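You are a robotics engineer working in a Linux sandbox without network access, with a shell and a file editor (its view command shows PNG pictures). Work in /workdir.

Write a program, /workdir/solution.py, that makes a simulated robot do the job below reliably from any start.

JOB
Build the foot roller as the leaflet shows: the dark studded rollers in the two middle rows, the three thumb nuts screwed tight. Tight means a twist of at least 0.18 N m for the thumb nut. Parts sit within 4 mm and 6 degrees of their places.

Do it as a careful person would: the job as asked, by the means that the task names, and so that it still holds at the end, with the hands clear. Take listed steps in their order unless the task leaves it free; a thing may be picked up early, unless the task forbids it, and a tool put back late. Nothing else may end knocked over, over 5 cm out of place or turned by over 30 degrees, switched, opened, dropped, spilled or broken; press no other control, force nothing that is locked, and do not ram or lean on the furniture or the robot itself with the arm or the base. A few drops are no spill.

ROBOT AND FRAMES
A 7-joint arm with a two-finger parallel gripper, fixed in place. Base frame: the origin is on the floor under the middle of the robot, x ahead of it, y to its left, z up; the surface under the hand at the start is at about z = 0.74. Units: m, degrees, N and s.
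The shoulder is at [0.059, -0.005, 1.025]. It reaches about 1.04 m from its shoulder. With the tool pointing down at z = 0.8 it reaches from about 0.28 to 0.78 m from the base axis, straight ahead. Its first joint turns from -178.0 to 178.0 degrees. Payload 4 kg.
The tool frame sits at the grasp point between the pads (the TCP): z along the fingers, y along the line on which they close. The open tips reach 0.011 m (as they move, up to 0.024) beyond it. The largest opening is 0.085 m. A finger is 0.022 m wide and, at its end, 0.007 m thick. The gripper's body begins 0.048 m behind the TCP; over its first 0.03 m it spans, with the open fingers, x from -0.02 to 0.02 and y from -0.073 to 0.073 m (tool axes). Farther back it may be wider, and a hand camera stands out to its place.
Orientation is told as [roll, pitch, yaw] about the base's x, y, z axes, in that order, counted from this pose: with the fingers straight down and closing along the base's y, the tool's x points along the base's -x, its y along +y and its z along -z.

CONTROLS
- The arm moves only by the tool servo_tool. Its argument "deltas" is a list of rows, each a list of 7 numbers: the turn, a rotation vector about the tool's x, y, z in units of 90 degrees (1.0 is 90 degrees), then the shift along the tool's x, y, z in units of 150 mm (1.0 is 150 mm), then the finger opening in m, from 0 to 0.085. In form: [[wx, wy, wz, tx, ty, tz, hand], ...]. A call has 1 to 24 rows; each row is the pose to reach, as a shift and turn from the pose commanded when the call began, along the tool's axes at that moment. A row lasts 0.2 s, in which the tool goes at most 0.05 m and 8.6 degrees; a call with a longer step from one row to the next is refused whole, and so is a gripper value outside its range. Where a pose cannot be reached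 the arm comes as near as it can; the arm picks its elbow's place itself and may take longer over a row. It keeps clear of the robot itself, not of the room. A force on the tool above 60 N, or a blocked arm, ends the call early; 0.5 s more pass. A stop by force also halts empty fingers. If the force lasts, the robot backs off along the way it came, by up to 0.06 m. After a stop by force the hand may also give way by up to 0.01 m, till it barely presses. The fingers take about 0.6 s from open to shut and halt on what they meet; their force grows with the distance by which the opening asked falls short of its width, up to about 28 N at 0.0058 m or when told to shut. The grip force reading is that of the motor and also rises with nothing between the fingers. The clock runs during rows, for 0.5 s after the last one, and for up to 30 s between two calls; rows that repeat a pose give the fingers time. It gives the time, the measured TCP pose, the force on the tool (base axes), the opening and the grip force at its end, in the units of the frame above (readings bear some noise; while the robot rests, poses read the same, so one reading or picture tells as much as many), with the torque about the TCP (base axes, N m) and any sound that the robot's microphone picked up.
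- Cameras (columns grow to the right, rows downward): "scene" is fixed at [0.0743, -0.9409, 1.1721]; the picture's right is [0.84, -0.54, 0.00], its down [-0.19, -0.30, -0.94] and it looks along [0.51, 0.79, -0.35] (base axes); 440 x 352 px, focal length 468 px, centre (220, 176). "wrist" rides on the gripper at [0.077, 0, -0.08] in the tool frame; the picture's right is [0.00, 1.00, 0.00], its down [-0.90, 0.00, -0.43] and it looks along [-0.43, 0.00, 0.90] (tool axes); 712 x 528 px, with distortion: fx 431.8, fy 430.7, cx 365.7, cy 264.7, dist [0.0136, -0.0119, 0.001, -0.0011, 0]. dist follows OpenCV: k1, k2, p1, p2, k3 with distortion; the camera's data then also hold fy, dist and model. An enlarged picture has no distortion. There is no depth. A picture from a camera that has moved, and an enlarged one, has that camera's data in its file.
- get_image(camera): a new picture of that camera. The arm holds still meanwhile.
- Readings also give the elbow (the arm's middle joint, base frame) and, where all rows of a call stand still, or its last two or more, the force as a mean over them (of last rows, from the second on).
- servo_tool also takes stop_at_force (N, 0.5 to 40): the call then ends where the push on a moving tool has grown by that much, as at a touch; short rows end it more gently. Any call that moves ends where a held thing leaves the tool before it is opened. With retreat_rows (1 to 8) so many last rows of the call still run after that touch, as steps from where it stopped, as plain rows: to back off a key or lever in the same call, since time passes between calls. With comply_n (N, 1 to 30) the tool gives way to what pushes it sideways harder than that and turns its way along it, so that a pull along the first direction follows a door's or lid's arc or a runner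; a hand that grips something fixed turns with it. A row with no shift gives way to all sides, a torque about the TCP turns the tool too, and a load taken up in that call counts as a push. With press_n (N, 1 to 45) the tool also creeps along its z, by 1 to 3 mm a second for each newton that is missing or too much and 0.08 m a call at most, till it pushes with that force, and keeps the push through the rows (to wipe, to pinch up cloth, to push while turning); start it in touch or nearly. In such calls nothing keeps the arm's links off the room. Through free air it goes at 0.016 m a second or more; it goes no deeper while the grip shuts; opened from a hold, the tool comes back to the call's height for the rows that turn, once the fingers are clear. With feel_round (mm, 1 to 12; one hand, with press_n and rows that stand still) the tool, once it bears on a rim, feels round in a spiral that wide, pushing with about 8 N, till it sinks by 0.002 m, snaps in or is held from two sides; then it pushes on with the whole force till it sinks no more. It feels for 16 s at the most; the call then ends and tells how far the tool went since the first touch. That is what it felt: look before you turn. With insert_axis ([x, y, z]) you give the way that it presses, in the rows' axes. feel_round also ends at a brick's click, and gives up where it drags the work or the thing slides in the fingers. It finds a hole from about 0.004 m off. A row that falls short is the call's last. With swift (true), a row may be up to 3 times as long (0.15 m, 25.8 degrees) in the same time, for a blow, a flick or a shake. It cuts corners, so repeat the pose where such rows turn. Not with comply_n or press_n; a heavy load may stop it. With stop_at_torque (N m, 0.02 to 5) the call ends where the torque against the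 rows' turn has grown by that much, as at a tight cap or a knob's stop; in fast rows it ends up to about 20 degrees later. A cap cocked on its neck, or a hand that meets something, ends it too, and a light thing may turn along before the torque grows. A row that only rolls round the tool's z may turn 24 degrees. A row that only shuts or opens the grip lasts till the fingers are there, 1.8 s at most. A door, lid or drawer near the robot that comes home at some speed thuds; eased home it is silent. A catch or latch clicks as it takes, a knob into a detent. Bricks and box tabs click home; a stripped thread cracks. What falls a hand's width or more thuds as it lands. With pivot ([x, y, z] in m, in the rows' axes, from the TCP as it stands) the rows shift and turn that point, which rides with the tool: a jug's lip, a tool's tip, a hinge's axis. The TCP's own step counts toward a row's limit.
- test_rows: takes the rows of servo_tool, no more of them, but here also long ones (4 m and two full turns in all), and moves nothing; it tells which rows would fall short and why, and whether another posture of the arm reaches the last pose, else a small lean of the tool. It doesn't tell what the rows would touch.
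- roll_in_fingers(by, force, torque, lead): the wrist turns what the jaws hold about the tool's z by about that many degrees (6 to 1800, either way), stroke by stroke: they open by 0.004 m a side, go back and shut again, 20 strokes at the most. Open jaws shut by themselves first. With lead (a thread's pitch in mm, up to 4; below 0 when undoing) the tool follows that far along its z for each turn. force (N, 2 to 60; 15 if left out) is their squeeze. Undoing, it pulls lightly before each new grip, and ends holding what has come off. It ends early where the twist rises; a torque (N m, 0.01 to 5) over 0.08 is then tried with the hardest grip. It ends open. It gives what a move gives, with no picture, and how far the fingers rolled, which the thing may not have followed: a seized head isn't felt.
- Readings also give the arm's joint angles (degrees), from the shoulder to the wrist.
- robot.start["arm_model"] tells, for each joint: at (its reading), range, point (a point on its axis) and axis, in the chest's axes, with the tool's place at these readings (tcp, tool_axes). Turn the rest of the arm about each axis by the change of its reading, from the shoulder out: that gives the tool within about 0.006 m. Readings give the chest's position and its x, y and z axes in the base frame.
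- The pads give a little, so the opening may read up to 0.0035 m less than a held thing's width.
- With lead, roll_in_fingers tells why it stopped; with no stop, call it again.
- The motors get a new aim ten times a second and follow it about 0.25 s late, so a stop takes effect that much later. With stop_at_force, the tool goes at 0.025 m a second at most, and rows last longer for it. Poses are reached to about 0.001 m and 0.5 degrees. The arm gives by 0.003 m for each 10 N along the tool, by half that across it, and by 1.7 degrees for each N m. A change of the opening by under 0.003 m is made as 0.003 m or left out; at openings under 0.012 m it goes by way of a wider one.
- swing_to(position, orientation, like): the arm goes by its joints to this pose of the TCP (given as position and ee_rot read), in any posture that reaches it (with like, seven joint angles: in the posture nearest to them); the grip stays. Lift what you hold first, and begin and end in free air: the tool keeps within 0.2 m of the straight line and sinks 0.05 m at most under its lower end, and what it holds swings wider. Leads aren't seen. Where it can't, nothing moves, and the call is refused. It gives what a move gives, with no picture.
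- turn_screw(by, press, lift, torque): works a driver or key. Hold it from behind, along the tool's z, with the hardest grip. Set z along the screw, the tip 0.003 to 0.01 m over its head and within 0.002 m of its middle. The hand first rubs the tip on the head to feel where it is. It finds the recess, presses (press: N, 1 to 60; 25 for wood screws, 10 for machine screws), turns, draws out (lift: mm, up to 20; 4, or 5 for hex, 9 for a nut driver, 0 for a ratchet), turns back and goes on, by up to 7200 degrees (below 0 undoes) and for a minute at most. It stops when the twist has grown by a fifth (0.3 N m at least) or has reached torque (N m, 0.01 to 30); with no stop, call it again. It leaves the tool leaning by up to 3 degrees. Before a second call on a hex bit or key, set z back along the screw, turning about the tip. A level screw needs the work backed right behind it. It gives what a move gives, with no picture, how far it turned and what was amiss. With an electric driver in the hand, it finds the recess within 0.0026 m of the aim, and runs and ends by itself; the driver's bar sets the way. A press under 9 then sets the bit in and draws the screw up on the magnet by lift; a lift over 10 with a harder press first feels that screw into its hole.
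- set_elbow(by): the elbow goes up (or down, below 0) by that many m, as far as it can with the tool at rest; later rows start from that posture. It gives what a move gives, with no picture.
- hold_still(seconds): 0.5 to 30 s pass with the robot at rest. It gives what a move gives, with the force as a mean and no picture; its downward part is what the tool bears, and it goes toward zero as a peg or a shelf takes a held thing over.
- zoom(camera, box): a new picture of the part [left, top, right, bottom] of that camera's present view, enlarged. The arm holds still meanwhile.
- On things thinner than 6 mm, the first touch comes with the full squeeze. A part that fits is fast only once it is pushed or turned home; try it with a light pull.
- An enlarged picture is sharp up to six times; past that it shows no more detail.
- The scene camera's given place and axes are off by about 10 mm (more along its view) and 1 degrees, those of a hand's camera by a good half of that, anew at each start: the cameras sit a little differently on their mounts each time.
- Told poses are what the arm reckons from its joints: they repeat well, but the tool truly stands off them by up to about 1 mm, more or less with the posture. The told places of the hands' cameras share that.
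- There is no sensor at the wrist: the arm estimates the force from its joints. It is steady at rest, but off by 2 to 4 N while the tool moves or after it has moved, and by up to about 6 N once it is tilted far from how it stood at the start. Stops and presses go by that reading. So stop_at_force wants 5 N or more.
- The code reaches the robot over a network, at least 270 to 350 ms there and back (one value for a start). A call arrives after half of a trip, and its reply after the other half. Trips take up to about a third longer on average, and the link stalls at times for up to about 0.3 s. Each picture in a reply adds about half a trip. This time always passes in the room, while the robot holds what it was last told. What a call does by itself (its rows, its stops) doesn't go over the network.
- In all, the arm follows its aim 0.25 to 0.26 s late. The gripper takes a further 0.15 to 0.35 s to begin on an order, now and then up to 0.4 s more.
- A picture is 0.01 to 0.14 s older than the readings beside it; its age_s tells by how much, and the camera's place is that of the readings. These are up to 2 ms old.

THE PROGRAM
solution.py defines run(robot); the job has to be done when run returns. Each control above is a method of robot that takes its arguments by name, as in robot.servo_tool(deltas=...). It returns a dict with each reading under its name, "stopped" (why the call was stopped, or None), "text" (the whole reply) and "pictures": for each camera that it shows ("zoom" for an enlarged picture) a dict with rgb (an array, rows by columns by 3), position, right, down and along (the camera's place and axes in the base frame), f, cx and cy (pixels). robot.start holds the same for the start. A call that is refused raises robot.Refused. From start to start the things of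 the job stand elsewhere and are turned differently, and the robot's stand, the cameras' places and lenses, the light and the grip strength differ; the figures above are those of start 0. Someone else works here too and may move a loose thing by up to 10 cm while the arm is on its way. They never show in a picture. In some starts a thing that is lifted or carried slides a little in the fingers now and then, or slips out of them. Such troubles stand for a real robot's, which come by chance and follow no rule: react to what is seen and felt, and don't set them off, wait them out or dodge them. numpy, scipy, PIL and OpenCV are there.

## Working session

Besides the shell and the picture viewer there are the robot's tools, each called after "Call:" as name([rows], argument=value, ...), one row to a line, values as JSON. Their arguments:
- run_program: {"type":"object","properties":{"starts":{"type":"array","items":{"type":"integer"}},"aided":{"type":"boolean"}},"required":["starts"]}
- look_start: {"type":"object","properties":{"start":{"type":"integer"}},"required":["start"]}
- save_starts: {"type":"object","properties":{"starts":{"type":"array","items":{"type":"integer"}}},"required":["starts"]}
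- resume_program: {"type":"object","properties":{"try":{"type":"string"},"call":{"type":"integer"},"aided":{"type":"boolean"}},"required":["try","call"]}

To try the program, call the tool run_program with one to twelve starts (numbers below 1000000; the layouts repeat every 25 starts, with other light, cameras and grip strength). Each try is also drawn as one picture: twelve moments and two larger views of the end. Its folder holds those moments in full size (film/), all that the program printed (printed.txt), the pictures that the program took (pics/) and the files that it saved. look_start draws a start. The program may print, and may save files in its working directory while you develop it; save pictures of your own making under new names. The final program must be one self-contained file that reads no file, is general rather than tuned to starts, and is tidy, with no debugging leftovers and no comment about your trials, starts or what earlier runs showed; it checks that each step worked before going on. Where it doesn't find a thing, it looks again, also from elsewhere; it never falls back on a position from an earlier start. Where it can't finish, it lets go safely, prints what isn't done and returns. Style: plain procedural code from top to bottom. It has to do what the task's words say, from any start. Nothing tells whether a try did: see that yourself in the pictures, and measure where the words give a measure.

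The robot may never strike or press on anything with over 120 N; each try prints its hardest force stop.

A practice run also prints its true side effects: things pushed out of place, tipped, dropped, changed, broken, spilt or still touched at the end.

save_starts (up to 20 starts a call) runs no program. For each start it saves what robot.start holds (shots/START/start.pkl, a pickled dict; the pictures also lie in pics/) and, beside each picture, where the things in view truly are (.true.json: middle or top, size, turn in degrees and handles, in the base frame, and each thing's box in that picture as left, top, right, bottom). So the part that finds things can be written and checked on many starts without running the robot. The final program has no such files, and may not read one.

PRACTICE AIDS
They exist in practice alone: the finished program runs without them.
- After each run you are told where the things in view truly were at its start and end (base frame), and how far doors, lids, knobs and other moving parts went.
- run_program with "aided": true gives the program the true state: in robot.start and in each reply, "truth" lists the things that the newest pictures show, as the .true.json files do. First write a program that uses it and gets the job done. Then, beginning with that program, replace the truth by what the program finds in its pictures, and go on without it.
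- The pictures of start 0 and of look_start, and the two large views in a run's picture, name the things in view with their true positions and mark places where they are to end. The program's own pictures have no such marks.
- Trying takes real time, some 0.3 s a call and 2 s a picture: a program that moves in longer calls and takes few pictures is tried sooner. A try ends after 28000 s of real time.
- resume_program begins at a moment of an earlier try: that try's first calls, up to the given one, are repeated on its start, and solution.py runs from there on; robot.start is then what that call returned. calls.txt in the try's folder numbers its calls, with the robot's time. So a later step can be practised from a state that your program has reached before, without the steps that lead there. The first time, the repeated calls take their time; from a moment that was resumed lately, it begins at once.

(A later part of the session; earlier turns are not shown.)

```bash
cd /workdir; cat src/p3_see.py src/p4_room.py
```

```text
# ---------------------------------------------------------------- seeing

def develop(picture):
    """A picture without distortion, with its tints and the lie of its edges."""
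    lens = np.array([[picture["f"], 0, picture["cx"]], [0, picture.get("fy", picture["f"]), picture["cy"]], Z])
    maps = cv2.initUndistortRectifyMap(lens, np.array(picture.get("dist", np.zeros(5))), None, lens,
                                       picture["rgb"].shape[1::-1], cv2.CV_32FC1)
    image = cv2.remap(picture["rgb"].astype(np.float32), *maps, cv2.INTER_CUBIC, borderMode=cv2.BORDER_REPLICATE)
    red, green, blue = np.log(cv2.GaussianBlur(image, (0, 0), 1.2).clip(0) + 2).transpose(2, 0, 1)
    image = cv2.GaussianBlur(image, (0, 0), 0.7) / np.median(image)
    return SimpleNamespace(lens=lens, image=image, tints=np.dstack([red - green, green - blue, green]),
                           grain=grain_of(image), tool=S.tool, width=S.width)


def grain_of(image):
    """For each pixel a complex number: twice the angle of the edge there, and up to 1 for its clearness."""
    slope = (cv2.Sobel(image, cv2.CV_32F, 1, 0) + 1j * cv2.Sobel(image, cv2.CV_32F, 0, 1)) / 8
    energy = (abs(slope) ** 2).sum(2)
    floor = (FAINT * (image.mean(2) + 0.2)) ** 2 + 0.3 * cv2.GaussianBlur(energy, (0, 0), 2.5)
    return -(slope ** 2).sum(2) / (energy + floor)


def look():
    read(S.robot.hold_still(seconds=0.5))
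    return develop(S.robot.get_image(camera="wrist")["pictures"]["wrist"])


def eye_of(view):
    return (view.tool @ S.mount)[:3, 3]


def project(view, points):
    rays = carry(inv(view.tool @ S.mount), points) @ view.lens.T
    return rays[..., :2] / np.maximum(rays[..., 2:], 1e-3)


def sample(image, pixels):
    """The image's values at these pixels (rows, columns, 2); zero outside it."""
    pixels = pixels.astype(np.float32)
    if np.iscomplexobj(image):
        return sample(image.real.copy(), pixels) + 1j * sample(image.imag.copy(), pixels)
    return cv2.remap(image, pixels, None, cv2.INTER_LINEAR)


def in_sight(view, points, things):
    """Which points lie within the picture, hidden neither by the fingers nor by these things."""
    pixels = project(view, points)
    seen = ((pixels > 4) & (pixels < np.array(view.image.shape[1::-1]) - 5)).all(1)
    fingers = [(view.tool @ place, half + S.doubt, None) for place, half, _ in finger_solids(round(view.width, 3))]
    for place, half, axis in fingers + placed_solids(things):
        half = half - 0.0003 if axis is None else half * np.where(np.arange(3) == axis, 0.98, 0.7)
        start = carry(inv(place), points)
        way = carry(inv(place), eye_of(view)) - start + 1e-12
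        a, b = (-half - start) / way, (half - start) / way
        enter, leave = np.minimum(a, b).max(1), np.maximum(a, b).min(1)
        seen &= (enter > leave) | (leave < 0) | (enter > 1)
    return seen


def seen_edges(view, kind, place, others):
    """The edges in sight of a thing at that place, in its own frame, and their share of all its edges."""
    edges = outline(kind, carry(inv(place), eye_of(view)))
    own = [] if kind in ("rail", "nut") else [thing(kind, place)]
    if kind == "frame":
        own += [thing(part.kind, place @ part.seat) for part in S.built]
    seen = in_sight(view, carry(place, edges[:, :3]), own + list(others))
    return edges[seen], seen.mean()


def traced(view, edges, places):
    """Where these edges fall in the picture, for one or many places, and which way they run there."""
    points, ahead = [p @ places[..., :3, :3].swapaxes(-1, -2) + places[..., None, :3, 3]
                     for p in (edges[:, :3], edges[:, :3] + 1e-4 * edges[:, 3:])]
    pixels = project(view, points)
    way = project(view, ahead) - pixels
    return pixels, way / (norm(way, axis=-1, keepdims=True) + 1e-12)


def agreement(view, edges, places, blur=0.0):
    """For each place, how well the picture's edges follow the thing's; 1 at best."""
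    pixels, way = traced(view, edges, np.array(places))
    grain = view.grain
    if blur:
        real, imaginary = [cv2.GaussianBlur(part.copy(), (0, 0), blur) for part in (grain.real, grain.imag)]
        grain = real + 1j * imaginary
    return (sample(grain, pixels) * (way[..., 0] - 1j * way[..., 1]) ** 2).real.sum(1) / max(len(edges), 10)


def edge_offsets(view, pixels, way, reach):
    """How far beside each point the picture has an edge of the same direction, and how clear that is."""
    across = way[:, ::-1] * (-1, 1)
    steps = np.arange(-reach - 1, reach + 1.1, 0.5)
    probes = pixels[:, None] + steps[:, None] * across[:, None]
    profile = sum(sample(view.image, probes + k * way[:, None]) for k in (-1, 0, 1)) / 3
    slope = norm(profile[:, 2:] - profile[:, :-2], axis=2)
    clear = (sample(view.grain, probes[:, 2:-2]) * (way[:, :1] - 1j * way[:, 1:]) ** 2).real.clip(0)
    left, middle, right = slope[:, :-2], slope[:, 1:-1], slope[:, 2:]
    merit = clear * np.sqrt(middle) * ((middle >= left) & (middle > right)) * np.exp(-(steps[2:-2] / reach) ** 2)
    best = np.arange(len(pixels)), merit.argmax(1)
    bend = np.minimum(left - 2 * middle + right, -1e-9)[best]
    offsets = steps[2:-2][best[1]] + (0.25 * (left - right)[best] / bend).clip(-0.25, 0.25)
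    return offsets, across, clear[best] * (merit[best] > 0)


def fit(views, kind, guess, spread, others=(), reaches=REACHES):
    """Lays a thing's outline on the edges in these pictures.

    The spread tells how far it may be from the guess: along its axes and about them.
    The result has its place, its match with the pictures and the share of it that is in sight.
    """
    spread = np.r_[spread[:3], np.radians(spread[3:])]
    change, place = np.zeros(6), guess
    for reach in reaches:
        sights = [(view, *seen_edges(view, kind, place, others)) for view in views]
        sights = [sight for sight in sights if len(sight[1]) >= 10]
        nudged = np.array([guess @ small_move(change + 1e-5 * unit) for unit in np.eye(6)])
        stiffness, pull = np.diag(spread ** -2.0), -change / spread ** 2
        for view, edges, _ in sights:
            pixels, way = traced(view, edges, place)
            offsets, across, clear = edge_offsets(view, pixels, way, reach)
            slopes = ((traced(view, edges, nudged)[0] - pixels) * across).sum(2).T / 1e-5
            weighted = slopes.T * clear / (1 + (2.5 * offsets / reach) ** 2) / EDGE_NOISE ** 2
            stiffness, pull = stiffness + weighted @ slopes, pull + weighted @ offsets
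        change = change + np.linalg.solve(stiffness, pull)
        place = guess @ small_move(change)
    shares = sum(share for _, _, share in sights)
    match = sum(agreement(view, edges, [place])[0] * share for view, edges, share in sights) / (shares + 1e-9)
    return SimpleNamespace(**vars(thing(kind, place)), match=match, share=shares / len(views))


def around(guess, *moves):
    """All places that these shifts along a thing's axes and turns about them give."""
    moves = np.array(list(product(*moves)))
    changes = np.tile(np.eye(4), (len(moves), 1, 1))
    changes[:, :3, :3], changes[:, :3, 3] = turn(moves[:, 3:]), moves[:, :3]
    return guess @ changes


def steps_to(limit, step):
    return np.arange(-round(limit / step), round(limit / step) + 1) * step


def best_of(views, kind, places, others=(), blur=1.5):
    """The one of these places at which the thing suits the pictures best. The middle one sets its outline."""
    scores = np.zeros(len(places))
    for view in views:
        edges, share = seen_edges(view, kind, places[len(places) // 2], others)
        for first in range(0, len(places) * (len(edges) >= 10), 10000):
            batch = slice(first, first + 10000)
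            scores[batch] += share * agreement(view, edges[::len(edges) // 150 + 1], places[batch], blur)
    return places[scores.argmax() if scores.any() else len(places) // 2]


def colour_bins(view):
    bins = ((view.tints - S.table_tint) / (0.025, 0.04, 0.2) + 16).astype(int)
    return np.ravel_multi_index(bins.transpose(2, 0, 1), (32, 32, 32), mode="clip")


def histogram(bins):
    counts = np.bincount(bins.ravel(), minlength=32 ** 3) / max(1, bins.size)
    return ndimage.gaussian_filter(counts.reshape(32, 32, 32), 0.8).ravel()


def tinted(view, kind):
    """The pixels that have a kind's colour."""
    low, high = TINTS[kind]
    tints = view.tints - S.table_tint
    return ((tints > low) & (tints < high)).all(2).astype(np.float32)


def likeness(view, kind):
    """The pixels that look like a kind. Rollers are told from wood and shade by their texture and learnt colours."""
    if kind not in S.palettes:
        return tinted(view, kind)
    bins = colour_bins(view)
    usual = (S.palettes[kind] > 0.7 * histogram(bins) + 1e-5)[bins]
    textured = cv2.GaussianBlur(abs(view.grain), (0, 0), 5) > TEXTURE
    return cv2.morphologyEx(tinted(view, kind) * usual * textured, cv2.MORPH_CLOSE, np.ones((5, 5)))


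def silhouette(view, one):
    """The pixels that the main body of a thing covers."""
    corners = project(view, carry(one.place, skin(one.solids[0], 0.01))).clip(-9000, 9000).astype(np.int32)
    return cv2.fillConvexPoly(np.zeros(view.image.shape[:2], np.uint8), cv2.convexHull(corners), 1) > 0


def surface(views, one):
    """How much of a thing has its kind's colour, and how clearly edges run across it, as on a roller."""
    points = np.array(list(product(np.linspace(-0.8, 0.8, 60), steps_to(0.6, 0.3), [0]))) * HALF[one.kind]
    edges, found = np.c_[points, np.tile(X, (len(points), 1))], []
    for view in views:
        seen = in_sight(view, carry(one.place, points), screens())
        if seen.any():
            pixels, way = traced(view, edges[seen], one.place)
            grain = sample(view.grain, pixels[None])[0] * (way[:, 0] - 1j * way[:, 1]) ** 2
            found.append(np.c_[sample(tinted(view, one.kind), pixels[None])[0], (abs(grain) - grain.real) / 2])
    return np.vstack(found).mean(0) if found else (0.0, 0.0)


def level_grid(view, middle, span, cell, others):
    """A level grid round a point: its places, their pixels and which of them are in sight."""
    steps = steps_to(span, cell)
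    grid = middle + steps[:, None, None] * Y + steps[None, :, None] * X
    free = in_sight(view, grid[::4, ::4].reshape(-1, 3), others).reshape(grid[::4, ::4].shape[:2])
    return grid, project(view, grid), cv2.resize(free.astype(np.float32), grid.shape[:2])


def spot(view, kind, middle, span, cell, others=()):
    """Likely places of things of a kind that lie level, within a span round a point at their height."""
    top = 0 if kind in ROLLERS else HALF[kind][2]
    depth = eye_of(view)[2] - middle[2] - top
    grid, pixels, free = level_grid(view, middle + top * Z, span, cell, others)
    smooth = cv2.GaussianBlur(view.image, (0, 0), 0.35 * cell * view.lens[0, 0] / depth)
    size = (fft.next_fast_len(len(grid) + round(max(HALF[kind]) / cell)),) * 2
    grain = fft.fft2(grain_of(sample(smooth, pixels)) * free, size)
    edges = outline(kind, (depth + top) * Z)
    flat = (edges[:, 0] + 1j * edges[:, 1]) * depth / (depth + top - edges[:, 2]) / cell
    best, best_yaw = np.zeros(grid.shape[:2]), np.zeros(grid.shape[:2])
    for yaw in np.arange(0, np.pi, np.pi if kind == "nut" else 1.2 * cell / max(HALF[kind])):
        points, way = flat * np.exp(1j * yaw), (edges[:, 3] + 1j * edges[:, 4]) * np.exp(1j * yaw)
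        stencil = np.zeros(size, np.complex64)
        np.add.at(stencil, (np.rint(points.imag).astype(int), np.rint(points.real).astype(int)), way ** 2)
        score = fft.ifft2(grain * fft.fft2(stencil).conj()).real[:len(grid), :len(grid)] / len(points)
        best_yaw[score > best] = np.degrees(yaw)
        best = np.maximum(best, score)
    colour = sample(tinted(view, kind), pixels) * free
    best *= cv2.GaussianBlur(colour, (0, 0), min(HALF[kind][:2]) / 2 / cell) > 0.3
    apart = 2 * round(0.008 / cell) + 1
    peaks = np.argwhere((best == cv2.dilate(best, np.ones((apart, apart)))) & (best > 0.1))
    peaks = sorted(map(tuple, peaks), key=lambda peak: -best[peak])
    return [pose(grid[peak] - top * Z, turn(best_yaw[peak] * Z)) for peak in peaks]


# ---------------------------------------------------------------- keeping clear

def built_parts():
    return [thing(part.kind, S.frame.place @ part.seat) for part in S.built]


def surroundings(without=None):
    return [one for one in S.fixtures + [S.frame] + built_parts() + S.loose if one is not without]


def skin(solid, spacing):
    """Points on a solid's surface."""
    place, half, axis = solid
    points = np.array(list(product(*[np.linspace(-1, 1, int(2 * h / spacing) + 2) for h in half])))
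    points = points[abs(points).max(1) == 1]
    if axis is not None:
        across = np.arange(3) != axis
        points[:, across] *= (abs(points[:, across]).max(1) / (norm(points[:, across], axis=1) + 1e-9))[:, None]
    return carry(place, points * half)


@cache
def hand_skin(opening):
    """Points on the hand, each with the room it needs beyond what the fingertips do."""
    found = []
    for solid in hand_solids(opening):
        back = -solid[0][2, 3]
        spacing, margin = (0.004, 0) if back < 0.015 else (0.006, 0.001) if back < 0.12 else (0.016, 0.01)
        points = skin(solid, spacing)
        found.append(np.c_[points, np.full(len(points), margin)])
    return np.vstack(found)


@cache
def swept_skin(opening, shut):
    """Points on the hand at an opening, and on its fingertips as they close from there."""
    tips = [hand_skin(round(width, 3)) for width in np.arange(shut, opening, 0.01)]
    return np.vstack([hand_skin(opening)] + [points[points[:, 2] > 0.005] for points in tips])


def distances(points, placed):
    """How far each point is from the nearest of these solids, up to 0.05; negative inside one."""
    nearest = np.full(len(points), 0.05)
    low, high = points.min(0) - 0.05, points.max(0) + 0.05
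    for place, half, axis in placed:
        extent = abs(place[:3, :3]) @ half
        if (place[:3, 3] + extent < low).any() or (place[:3, 3] - extent > high).any():
            continue
        local = (points - place[:3, 3]) @ place[:3, :3]
        outside = abs(local) - half
        if axis is not None:
            outside = np.c_[outside[:, axis], norm(np.delete(local, axis, 1), axis=1) - half[1]]
        nearest = np.minimum(nearest, norm(outside.clip(0), axis=1) + outside.max(1).clip(None, 0))
    return nearest


def clearances(points, placed):
    return np.minimum(distances(points, placed), points[:, 2] - TABLE)


def room(tools, points, placed):
    """The least room that these points, riding with the tool, have at any of these poses."""
    return min((clearances(carry(tool, points[:, :3]), placed) - points[:, 3]).min() for tool in tools)


def load_skin():
    """Points on the hand as it is now, and on what it holds."""
    points = hand_skin(round(S.width, 3))
    for solid in placed_solids([S.held] if S.held else []):
        points = np.vstack([points, np.pad(skin(solid, 0.005), ((0, 0), (0, 1)))])
    return points


def upward(tool):
    """The steepest way up that stays between the fingers, for one or many poses of the tool."""
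    way = Z - tool[..., :3, 1] * tool[..., 2:3, 1]
    return way / (norm(way, axis=-1, keepdims=True) + 1e-9)


def raised(tool, by):
    return shifted(tool, by * upward(tool))


def travel(goal, opening=None):
    """Goes to the goal over the top of things and round the leaflet. Tells whether it got there."""
    set_fingers(opening or S.opening)
    points, placed = load_skin(), placed_solids(surroundings())
    ends = [(end, room([end], points, placed)) for end in (S.tool, goal)]
    routes = [[goal]] if near(S.tool, goal, 0.05, 30) else []
    for up, back, out in sorted(product((0, 0.02, 0.05, 0.1, 0.2), (0, 0.05, 0.1, 0.2), (0, 0.04)), key=sum):
        corners = []
        for end in (S.tool, goal):
            over = shifted(end, max(0, CARRY_Z + up - carry(end, points[:, :3])[:, 2].min()) * Z)
            over[1, 3] += out * np.sign(end[1, 3] - S.frame.place[1, 3])
            corners.append([over, shifted(over, -back * end[:3, 2] * (1, 1, 0) - back * X / 2)][:1 + (back > 0)])
        routes.append(corners[0] + corners[1][::-1] + [goal])
    least_lack, best_route = 0.008, None
    for route in routes:
        way, start, yaw = [], S.tool, S.yaw
        for corner in route:
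            leg, yaw = line_to(start, corner, yaw, 0.012)
            way, start = way + leg, corner
        lack = max(stretch(np.array(way))) - FULL_REACH
        for tool in way:
            if lack < least_lack:
                wanted = min(0.012, *[left + 0.1 * gap(end, tool)[0] for end, left in ends])
                lack = max(lack, wanted - room([tool], points, placed))
        if lack < least_lack:
            least_lack, best_route = lack, route
        if lack < 0.001:
            break
    for corner in best_route or []:
        lowering = corner is goal and corner[2, 3] < S.tool[2, 3] - 0.005 and near(corner, S.tool, 0.12, 5)
        if not near(S.tool, corner, 0.002, 1) and not move(corner, 0.02 if S.held else 0.04, 10 * lowering):
            return False
    return near(S.tool, goal, 0.008, 5)


def cheapest(tools, costs, openings, shut=OPEN, without=None):
    """Of tool poses, each with a cost and an opening, the best one in reach at which the hand has room to shut."""
    wound = abs(nearest_angle(heading(np.cross(tools[:, :3, 1], Z)) - easy_yaw(tools[:, :3, 3]), 0))
    turned = np.degrees(np.arccos((((tools[:, :3, :3] * S.tool[:3, :3]).sum((1, 2)) - 1) / 2).clip(-1, 1)))
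    costs = costs + (wound / 130) ** 2 + turned / 120 + 60 * (stretch(tools) - EASY_REACH).clip(0)
    wrists = tools[:, :2, 3] - WRIST_TO_TCP * tools[:, :2, 2]
    for tool in S.missed:
        alike = (tools[:, :3, :3] * tool[:3, :3]).sum((1, 2)) > 2.9
        costs = costs + 2 * alike * (norm(tools[:, :3, 3] - tool[:3, 3], axis=1) < 0.012)
    possible = (wound < 140) & (stretch(tools) < FULL_REACH - 0.004) & (norm(wrists, axis=1) > NEAREST_WRIST)
    possible &= (stretch(tools) > FOLDED_REACH) & (tools[:, 2, 2] < -0.35)
    tools, costs, openings, numbers = tools[possible], costs[possible], openings[possible], np.flatnonzero(possible)
    placed = placed_solids(surroundings(without))
    least = np.full(len(tools), 0.004)
    while len(tools):
        best = (costs + 1500 * (0.004 - least) + 10000 * (0.001 - least).clip(0)).argmin()
        points, lifts = swept_skin(openings[best], shut), (0, LOOK_UP / 2, LOOK_UP)
        rooms = np.array([clearances(carry(raised(tools[best], lift), points[:, :3]), placed) - points[:, 3]
                          for lift in lifts])
        if rooms.min() > least[best] - 1e-5:
            return SimpleNamespace(tool=tools[best], opening=openings[best], number=numbers[best])
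        # The tightest point of this pose is tried on all others at once.
        lift, point = np.unravel_index(rooms.argmin(), rooms.shape)
        same = openings == openings[best]
        there = tools[same, :3] @ np.r_[points[point, :3], 1] + lifts[lift] * upward(tools[same])
        least[same] = np.minimum(least[same], clearances(there, placed) - points[point, 3])
        tools, costs, openings, numbers, least = [values[least > -0.001]
                                                  for values in (tools, costs, openings, numbers, least)]
    return None


def level_like(place):
    """The same place and length direction, with z as far up as it goes."""
    x = place[:3, 0]
    y = np.cross(Z, x) / norm(np.cross(Z, x))
    return pose(place[:3, 3], np.c_[x, y, np.cross(x, y)])


def turnings(kind):
    """The turns that leave a part as it was."""
    if kind == "nut":
        return np.array([pose(axes=turn(yaw * Z)) for yaw in range(0, 360, 3)])
    spins = steps_to(48, 8) if kind in ROLLERS else [0]
    return np.array([pose(axes=turn(yaw * Z) @ turn(spin * X)) for yaw in (0, 180) for spin in spins])


def sideways_lean(tools):
    return np.degrees(np.arcsin(abs(tools[..., 2, 1]).clip(0, 1)))


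def ways_to_hold(part):
    """The frames in which to grip a part, best first, each with the best lean along it and rise of the hand.

    Only the first leads to its seat; the others serve to get it out of where it lies and to turn it over.
    """
    if part.kind in ROLLERS:
        return [(level_like(part.place), 0, 0)]
    if part.kind == "rail":
        on_sides = [(part.place @ pose(axes=turn(roll * X)), 0, RAIL_GRIP.highers[-1]) for roll in (90, -90)]
        return [(part.place, RAIL_GRIP.pitches[0], 0)] + on_sides
    return [(part.place, 0, 0), (part.place @ pose(axes=turn(180 * X)), 45, 0), (pose(part.place[:3, 3]), 0, 0)]


def grip_pose(kind, pitch, along, aside, higher):
    """The tool's pose in a part's frame, and how much of the usual depth of the grip is lost with it."""
    sin, cos = abs(np.sin(np.radians(pitch))) + 1e-9, np.cos(np.radians(pitch))
    height = higher - GRIPS[kind].depth + PAD * (cos + sin)
    if kind == "nut":
        # A nut is met only along its middle, and first by the finger that still stands wide and drawn back.
        edge = height - min((PAD + along * sin) / cos, (PAD - along * cos) / sin)
        higher = edge + NUT_GRIP.depth + finger_swing(NUT_GRIP.width + 2 * abs(aside))[1]
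    return pose([along, aside, height], attitude(180, pitch)) @ pose((PAD - TIP) * Z), higher


def between_rollers(part):
    """For a nut that has sunk between two rollers, its place in the frame and its way to the middle of their length."""
    x, y, z = carry(inv(S.frame.place), part.place[:3, 3])
    if part.kind == "nut" and abs(x) < ROWS[-1] and abs(y) < WALL_Y and z < AXLE_Z:
        return SimpleNamespace(x=ROW_PITCH * round(x / ROW_PITCH), y=y, to_middle=np.sign(y) * WALL_Y / 2 - y)
    return None


def plan_pinch(sunk):
    """The grasp for such a nut: only the fingers' corners reach it, and the hand has room only midway. Or None."""
    tool = S.frame.place @ pose([sunk.x, sunk.y, AXLE_Z - 0.001], attitude(180, 45)) @ pose([PAD, 0, -TIP])
    return SimpleNamespace(tool=tool, opening=PINCH_OPENING, firm=False) if abs(sunk.to_middle) < PINCH_RANGE else None


def plan_grasp(part):
    """The tool pose and the opening with which to take a part, and whether that grip is firm; or None.

    Beside an obstacle the hand may stand off-centre, for a nut opened wider; the closing finger draws the part in.
    """
    if sunk := between_rollers(part):
        return plan_pinch(sunk)
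    grip = GRIPS[part.kind]
    choices = [(choice, *grip_pose(part.kind, *choice))
               for choice in product(grip.pitches, grip.alongs, grip.asides, grip.highers)]
    choices = [choice for choice in choices if choice[2] <= grip.highers[-1] + 0.002]
    for rank, (body, best_pitch, best_rise) in enumerate(ways_to_hold(part)):
        bodies = body @ turnings(part.kind)
        tools, costs, openings = [], [], []
        for (pitch, along, aside, _), tool, lost in choices:
            tools.append(bodies @ tool)
            lean = np.degrees(np.arccos(-tools[-1][:, 2, 2].clip(-1, 1)))
            costs.append(abs(pitch - best_pitch) / 20 + (lean - abs(pitch)).clip(0) / 15 + sideways_lean(bodies) / 16
                         + 5 * abs(along) / HALF[part.kind][0] + abs(aside) / 0.005
                         + abs(max(0, lost) - best_rise) / 0.0015)
            openings.append(np.full(len(bodies), grip.opening + 2 * abs(aside) * (part.kind == "nut")))
        plan = cheapest(*map(np.concatenate, (tools, costs, openings)), grip.width, part)
        if plan:
            plan.firm = rank == 0 and choices[plan.number // len(bodies)][2] <= FIRM_LOSS
            return plan
    return None


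def plan_drag(part):
    """The pose that holds the shut fingertips just over a part, and the way to draw it to a freer spot; or None."""
    points, placed = carry(part.place, skin(part.solids[0], 0.004)), placed_solids(surroundings(part))
    ways = turn(np.arange(0, 360, 2)[:, None] * Z) @ X * max(0.025, 0.6 * HALF[part.kind][0])
    rooms = np.array([[distances(points + share * way, placed) for share in (0.3, 0.6, 1)] for way in ways])
    way = ways[(rooms[:, -1].clip(0, 0.02).mean(1) + 2 * rooms.min((1, 2)).clip(None, 0) - ways[:, 0] / 100).argmax()]
    if sunk := between_rollers(part):
        way = S.frame.place[:3, 1] * np.copysign(max(STROKE, 0.85 * abs(sunk.to_middle)), sunk.to_middle)
    top = points[(points[:, 2] - 0.2 * norm((points - part.place[:3, 3])[:, :2], axis=1)).argmax()]
    leans = [(0, 0)] + list(product((10, 20, 35, 50), range(0, 360, 45)))
    choices = list(product(heading(way) + np.arange(0, 360, 30), leans, steps_to(0.008, 0.004), steps_to(0.006, 0.003)))
    tools = np.array([pose(top + 0.004 * Z, attitude(yaw, *lean)) @ pose([x, y, -TIP]) for yaw, lean, x, y in choices])
    costs = np.array([lean[0] / 10 + np.hypot(x, y) / 0.004 for _, lean, x, y in choices])
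    plan = cheapest(tools, costs + 2 * abs(tools[:, :3, 1] @ way) / norm(way), np.zeros(len(tools)))
    return plan and SimpleNamespace(tool=plan.tool, way=way)


def plan_seating(seat):
    """The tool pose that brings the held part into its seat, or None."""
    tools = seat @ turnings(S.held.kind) @ inv(S.held.place)
    grip = GRIPS[S.held.kind]
    return cheapest(tools, sideways_lean(tools) / 16, np.full(len(tools), grip.opening), grip.width)
```

```bash
cd /workdir; cat src/p5_find.py
```

```text
# ---------------------------------------------------------------- finding things

def view_middle(view, height):
    camera = view.tool @ S.mount
    return camera[:3, 3] + camera[:3, 2] * (height - camera[2, 3]) / camera[2, 2]


def on_table(place):
    """The level pose on the table nearest to a frame's, taking the half turn that points away from the robot."""
    return pose([*place[:2, 3], TABLE], turn(nearest_angle(2 * heading(place[:3, 0]), 0) / 2 * Z))


def rise():
    """Lifts the hand clear of everything and brings it to the middle of the table."""
    goal = pose([OVERVIEW[0][0], OVERVIEW[0][1], OVERVIEW_Z], attitude(180, OVERVIEW[0][2]))
    if S.frame and S.tool[2, 3] < OVERVIEW_Z - 0.01:
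        travel(pose(goal[:3, 3], S.tool[:3, :3]))
    move(shifted(S.tool, max(0, OVERVIEW_Z - S.tool[2, 3]) * Z))
    swing(goal)


def overview(aside=0.0):
    """Pictures of the whole table from above."""
    rise()
    set_fingers(OPEN)
    views = []
    for x, y, lean in OVERVIEW:
        move(pose([x - abs(aside) / 2, y + aside, OVERVIEW_Z], attitude(180, lean)))
        views.append(look())
    rise()
    return views


def find_frame(views):
    """The view that shows the frame best and the frame as it shows there, or None."""
    found = []
    for view in views:
        for guess in spot(view, "frame", view_middle(view, TABLE), 0.33, 0.003)[:3]:
            seen = fit([view], "frame", on_table(guess), (0.01, 0.01, 0.01, 1, 1, 3), reaches=(8, 6, 4, 3, 2, 2))
            if seen.match > 0.4 and seen.share > 0.25:
                found.append((view, seen))
    return max(found, key=lambda pair: pair[1].match * pair[1].share ** 0.25, default=None)


def solve_mount(given, sightings):
    """Sets the camera's mount and the frame's place so that they agree with every sighting of the frame."""
    def frame_at(unknowns):
        return S.frame.place @ small_move([*unknowns[6:8], 0, 0, 0, unknowns[8]])

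    def errors(unknowns):
        found = [unknowns[:3] / 0.008, unknowns[3:6] / 0.012]
        for tool, seen in sightings:
            off = inv(frame_at(unknowns)) @ tool @ given @ small_move(unknowns[:6]) @ seen
            found += [off[:3, 3] / 0.0005, Rotation.from_matrix(off[:3, :3]).as_rotvec() / 0.003]
        return np.concatenate(found)

    result = least_squares(errors, np.zeros(9), x_scale=0.01, loss="soft_l1")
    S.mount, S.frame.place = given @ small_move(result.x[:6]), frame_at(result.x)
    return np.sqrt(np.mean(result.fun[6:] ** 2))


def calibrate(view, seen):
    """Finds how the camera truly sits on the hand by looking at the frame from several sides."""
    given = S.mount
    S.frame = thing("frame", on_table(seen.place))
    sightings = [(view.tool, inv(view.tool @ S.mount) @ seen.place)]
    misfit = solve_mount(given, sightings)
    for x, y, z, yaw, lean, toward in FRAME_VIEWS:
        move(shifted(pose([x, y, z], attitude(yaw, lean, toward)), S.frame.place[:3, 3]))
        view = look()
        places = around(S.frame.place, *[steps_to(0.016, 0.001)] * 2, steps_to(0.006, 0.006), [0], [0], [0])
        seen = fit([view], "frame", best_of([view], "frame", places), (0.005, 0.005, 0.005, 1, 1, 1))
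        if seen.match > 0.5:
            sightings.append((view.tool, inv(view.tool @ S.mount) @ seen.place))
            misfit = solve_mount(given, sightings)
    if len(sightings) < len(FRAME_VIEWS) or misfit > 2:
        S.mount, S.frame = given, None
        return False
    S.doubt = 0.001
    return True


def find_leaflet(views):
    """The leaflet, which stands behind the frame, or None."""
    behind = pose(S.frame.place[:3, 3] + (WALL_END + FOOT_X + 0.05) * X)
    places = around(behind, steps_to(0.05, 0.003), steps_to(0.075, 0.003), [0], [0], [0], steps_to(6, 1))
    views = sorted(views, key=lambda view: -seen_edges(view, "leaflet", behind, ())[1])[:3]
    guesses = [best_of([view], "leaflet", places) for view in views]
    for view in views:
        guesses += [fit([view], "leaflet", guess, (0.003, 0.003, 1e-4, 0.01, 0.01, 1)).place for guess in guesses[:3]]
    matches = [np.mean([agreement(view, seen_edges(view, "leaflet", guess, ())[0], [guess])[0] for view in views])
               for guess in guesses]
    return thing("leaflet", guesses[np.argmax(matches)]) if max(matches) > 0.2 else None


def find_trays(views):
    """The green trays, each measured in the picture taken most nearly from above it."""
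    found, cell = [], 0.001
    for view in views:
        grid, pixels, free = level_grid(view, view_middle(view, TABLE + TRAY_TOP), 0.33, cell, ())
        green = (sample(tinted(view, "tray"), pixels) * free > 0.5).astype(np.uint8)
        green = cv2.morphologyEx(green, cv2.MORPH_OPEN, np.ones((3, 3)))
        for contour in cv2.findContours(green, cv2.RETR_EXTERNAL, cv2.CHAIN_APPROX_SIMPLE)[0]:
            middle, size, yaw = cv2.minAreaRect(contour)
            size, yaw = size[::1 - 2 * (round(yaw / 90) % 2)], yaw - 90 * round(yaw / 90)
            if 0.24 < min(size) * cell and max(size) * cell < 0.32:
                place = pose([*grid[0, 0, :2] + np.array(middle) * cell, TABLE], turn(yaw * Z))
                found.append((norm((place[:3, 3] - eye_of(view))[:2]), tray(place, *(np.array(size) + 1) * cell / 2)))
    trays = []
    for _, one in sorted(found, key=lambda pair: pair[0]):
        if all(gap(one.place, other.place)[0] > 0.15 for other in trays):
            trays.append(one)
    return trays


def resting_height(kind, point):
    """The height of the middle of such a part where it lies level there."""
    for one in S.fixtures:
        if one.kind == "tray" and (abs(carry(inv(one.place), point)[:2]) < one.half).all():
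            return TABLE + HALF[kind][2] + (TRAY_CLEATS if kind == "rail" else TRAY_FLOOR)
    return TABLE + HALF[kind][2]


def at_height(view, place, height):
    """The place moved along the line of sight to that height."""
    ray = place[:3, 3] - eye_of(view)
    return shifted(place, ray * (height - place[2, 3]) / ray[2])


def screens():
    """The large things that may hide a part."""
    return [one for one in S.fixtures + [S.frame] + built_parts() if one.kind != "tray"]


def bulk(things):
    """The solids of these things without their pins and studs."""
    return [solid for solid in placed_solids(things) if solid[2] is None or solid[1][1] > PIN + 1e-6]


def judge(views, kind, guess, spread, reaches=REACHES):
    """Fits a loose part and scores it by shape, colour and room. Its merit is that score, or zero if it is unlikely."""
    seen = fit(views, kind, guess, spread, screens(), reaches)
    colour, ribbing = surface(views, seen)
    sunk = -clearances(carry(seen.place, skin(seen.solids[0], 0.006)), bulk(screens())).min()
    seen.score = seen.match * colour * seen.share ** 0.5 / (1 + (max(0, sunk - 0.002) / 0.006) ** 2)
    likely = seen.match > 0.3 and seen.share > 0.35 and colour > 0.6 and (kind not in ROLLERS or ribbing > RIBBING)
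    seen.merit = seen.score * likely
    return seen


def overlap(a, others):
    """Whether the core of a part lies within one of these things."""
    core = carry(a.place, steps_to(HALF[a.kind][0] - 0.009, 0.004)[:, None] * X)
    return clearances(core, bulk(others)).min() < min(HALF[a.kind]) / 3


def level_parts(view, kind, middle, span, cell):
    """What may be parts of a kind that lie level on the table or in a tray, each with its merit."""
    return [judge([view], kind, at_height(view, guess, resting_height(kind, guess[:3, 3])), LEVEL_SPREAD)
            for guess in spot(view, kind, middle, span, cell, screens()[:1])[:16]]


def missing(kind):
    return sum(step[0] == kind for step in STEPS) - sum(part.kind == kind for part in S.built + S.loose)


def admit(found):
    """Adds the best of these finds to the loose parts, as long as some are missing."""
    for one in sorted(found, key=lambda one: -one.merit):
        if one.merit > 0 and missing(one.kind) and not overlap(one, [S.frame] + built_parts() + S.loose):
            S.loose.append(one)


def learn_colours(views):
    """Notes the colours that the rollers have in this light."""
    for kind in ROLLERS:
        bins = [colour_bins(view)[ndimage.binary_erosion(silhouette(view, one), iterations=3)]
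                for view, one in product(views, S.loose)
                if one.kind == kind and in_sight(view, carry(one.place, skin(one.solids[0], 0.02)), screens()).all()]
        if bins and kind not in S.palettes:
            S.palettes[kind] = histogram(np.concatenate(bins))


def survey(aside):
    """Looks over the table and notes where everything is. Gives the pictures, or none without frame or leaflet."""
    views = overview(aside)
    if not S.fixtures:
        S.table_tint = np.median([view.tints[:300:4, ::4] for view in views[-3:]], (0, 1, 2))
    sighting = find_frame(views)
    if S.frame is None and not (sighting and calibrate(*sighting)):
        return []
    if sighting and not near(on_table(sighting[1].place), S.frame.place, 0.003, 1):
        S.frame.place = on_table(sighting[1].place)
    leaflet = S.fixtures[0] if S.fixtures else find_leaflet(views)
    if leaflet is None:
        return []
    S.fixtures, S.loose = [leaflet] + find_trays(views), []
    admit([one for view, kind in product(views, GRIPS) if missing(kind)
           for one in level_parts(view, kind, view_middle(view, TABLE + TRAY_FLOOR + HALF[kind][2]), 0.36, 0.002)])
    learn_colours(views)
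    return views


def close_views(point):
    """Pictures of a spot from three sides."""
    rolls = np.array([pose(axes=turn(roll * Z)) for roll in range(0, 360, 30)])
    ways = np.array([turn(side * Z) @ turn(lean * Y) for side in range(0, 360, 30) for lean in (10, 22, 35, 50)])
    cameras = np.array([pose(point, way @ FINGERS_DOWN) for way in ways])[:, None] @ rolls
    tools = (cameras @ pose([0, 0.025, -VIEW_DISTANCE]) @ inv(S.mount)).reshape(-1, 4, 4)
    views = []
    for side in (180, 60, -60):
        costs = 20 * norm(ways[:, :, 2] - turn(side * Z) @ turn(22 * Y) @ Z, axis=1)
        plan = cheapest(tools, costs.repeat(len(rolls)), np.full(len(tools), OPEN))
        if plan and travel(plan.tool, OPEN):
            views.append(look())
    return views


def evidence(views, kind, points):
    """How strongly the pictures show a part not yet known at each of these points: from -1 to 1."""
    known = S.fixtures[:1] + [one for one in built_parts() + S.loose if one.kind == kind]
    votes = np.zeros((len(views), len(points)))
    for view, row in zip(views, votes):
        image = 2 * likeness(view, kind) - 1
        for one in known:
            image[ndimage.binary_dilation(silhouette(view, one), iterations=2) & (image > 0)] = 0
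        image = cv2.GaussianBlur(image, (0, 0), 0.5 * min(HALF[kind]) * view.lens[0, 0] / (eye_of(view)[2] - TABLE))
        row[:] = ndimage.map_coordinates(image, project(view, points).T[::-1], order=0)
    likely = np.flatnonzero(votes.max(0) > 0)
    if len(likely):
        votes[:, likely] *= [in_sight(view, points[likely], screens()) for view in views]
        votes[:, likely[clearances(points[likely], bulk(surroundings())) < min(HALF[kind]) - 0.005]] = -1
    return votes.sum(0) / (0.5 + (abs(votes) > 1e-6).sum(0))


def suspects(views, kind, low, high, cell):
    """The likeliest places between two corners for a part that lies in any way, best first."""
    grid = np.stack(np.meshgrid(*map(np.arange, low, high, [cell] * 3), indexing="ij"), -1)
    half = HALF[kind][0] - 0.009
    border = int(half / cell) + 2
    field = np.pad(evidence(views, kind, grid.reshape(-1, 3)).reshape(grid.shape[:3]), border)
    field[:, :, :border] = -1
    step = np.degrees(cell / half)
    ways = around(pose(), [0], [0], [0], [0], [0], np.arange(0, 180, step))[:, None] @ around(
        pose(), [0], [0], [0], [0], steps_to(min(45, np.degrees(0.04 / half)), step), [0])
    ways = ways.reshape(-1, 4, 4)[:1 if kind == "nut" else None]
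    cores = np.rint(ways[:, None, :3, 0] * steps_to(half, half / 5)[:, None] / cell).astype(int)
    strides = np.array(field.strides) // field.itemsize
    middles = np.argsort(-field.ravel())[:min(2000, (field > 0).sum())]
    scores = np.array([field.ravel()[middle + cores @ strides].mean(1) for middle in middles]).reshape(-1, len(ways))
    points = low + cell * (np.transpose(np.unravel_index(middles, field.shape)) - border)
    found = []
    for best in np.argsort(2 * points[:, 2] - scores.max(1)):
        one = thing(kind, shifted(ways[scores[best].argmax()], points[best]))
        if len(found) < 4 and scores[best].max() > 0.05 and not overlap(one, found):
            found.append(one)
    return found


def settle(views, guess):
    """Fits a part that lies in any way, from a rough guess. Gives the best few fits."""
    kind, half = guess.kind, HALF[guess.kind][0]
    if kind == "nut":
        places = [pose(guess.place[:3, 3], turn(side * Z) @ turn(tilt * Y)) for tilt in range(0, 181, 30)
                  for side in np.arange(0, 360, 360 / round(1 + 11 * np.sin(np.radians(tilt))))]
        places = [best_of(views, kind, around(place, *[steps_to(0.009, 0.0015)] * 3, [0], [0], [0]), screens())
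                  for place in places]
    else:
        places, angle = [], np.degrees(0.0015 / half)
        for roll in range(-60, 91, 30) if kind == "rail" else [0]:
            place = guess.place @ pose(axes=turn(roll * X))
            for _ in range(2):
                place = best_of(views, kind, around(place, steps_to(0.015, 0.003), steps_to(0.0045, 0.0015),
                                                    steps_to(0.009, 0.003), [0], steps_to(6 * angle, 2 * angle),
                                                    steps_to(3 * angle, angle)), screens(), blur=2.5)
            places.append(best_of(views, kind, around(place, steps_to(0.03, 0.0015), *[steps_to(0.001, 0.001)] * 2,
                                                      [0], [0], [0]), screens()))
    found = [judge(views, kind, place, FREE_SPREAD[kind], (5, 3)) for place in places]
    return [judge(views, kind, one.place, FREE_SPREAD[kind]) for one in sorted(found, key=lambda one: -one.score)[:4]]


def examine(kind, point):
    """Looks closely round a spot for parts of a kind, however they lie."""
    point = np.r_[point[:2], TABLE + 0.035]
    views = close_views(point)
    if len(views) < 2:
        return
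    seen = fit(views, "frame", S.frame.place, (0.002, 0.002, 0.0005, 0.1, 0.1, 0.7))
    if seen.match > 0.35 and seen.share > 0.3:
        S.frame.place = seen.place
    for guess in suspects(views, kind, point - (0.15, 0.15, 0.029), point + (0.15, 0.15, 0.055), 0.004):
        if missing(kind) and not overlap(guess, S.loose):
            admit(settle(views, guess))


def take_stock(kind, point, aside):
    """Finds out anew where things are. Parts of this kind that have moved are looked at closely, first near a point."""
    before = S.loose
    views = survey(aside)
    moved = [one for one in S.loose if one.kind == kind and all(gap(one.place, old.place)[0] > 0.004 for old in before)]
    S.loose = [one for one in S.loose if not any(one is other for other in moved)]
    points = [one.place[:3, 3] for one in suspects(views, kind, *WORK_SPACE, 0.007)[:3] + moved] + [point]
    for number, point in enumerate(points):
        if missing(kind) and all(norm((point - other)[:2]) > 0.05 for other in points[:number]):
            examine(kind, point)
    admit(moved)
```

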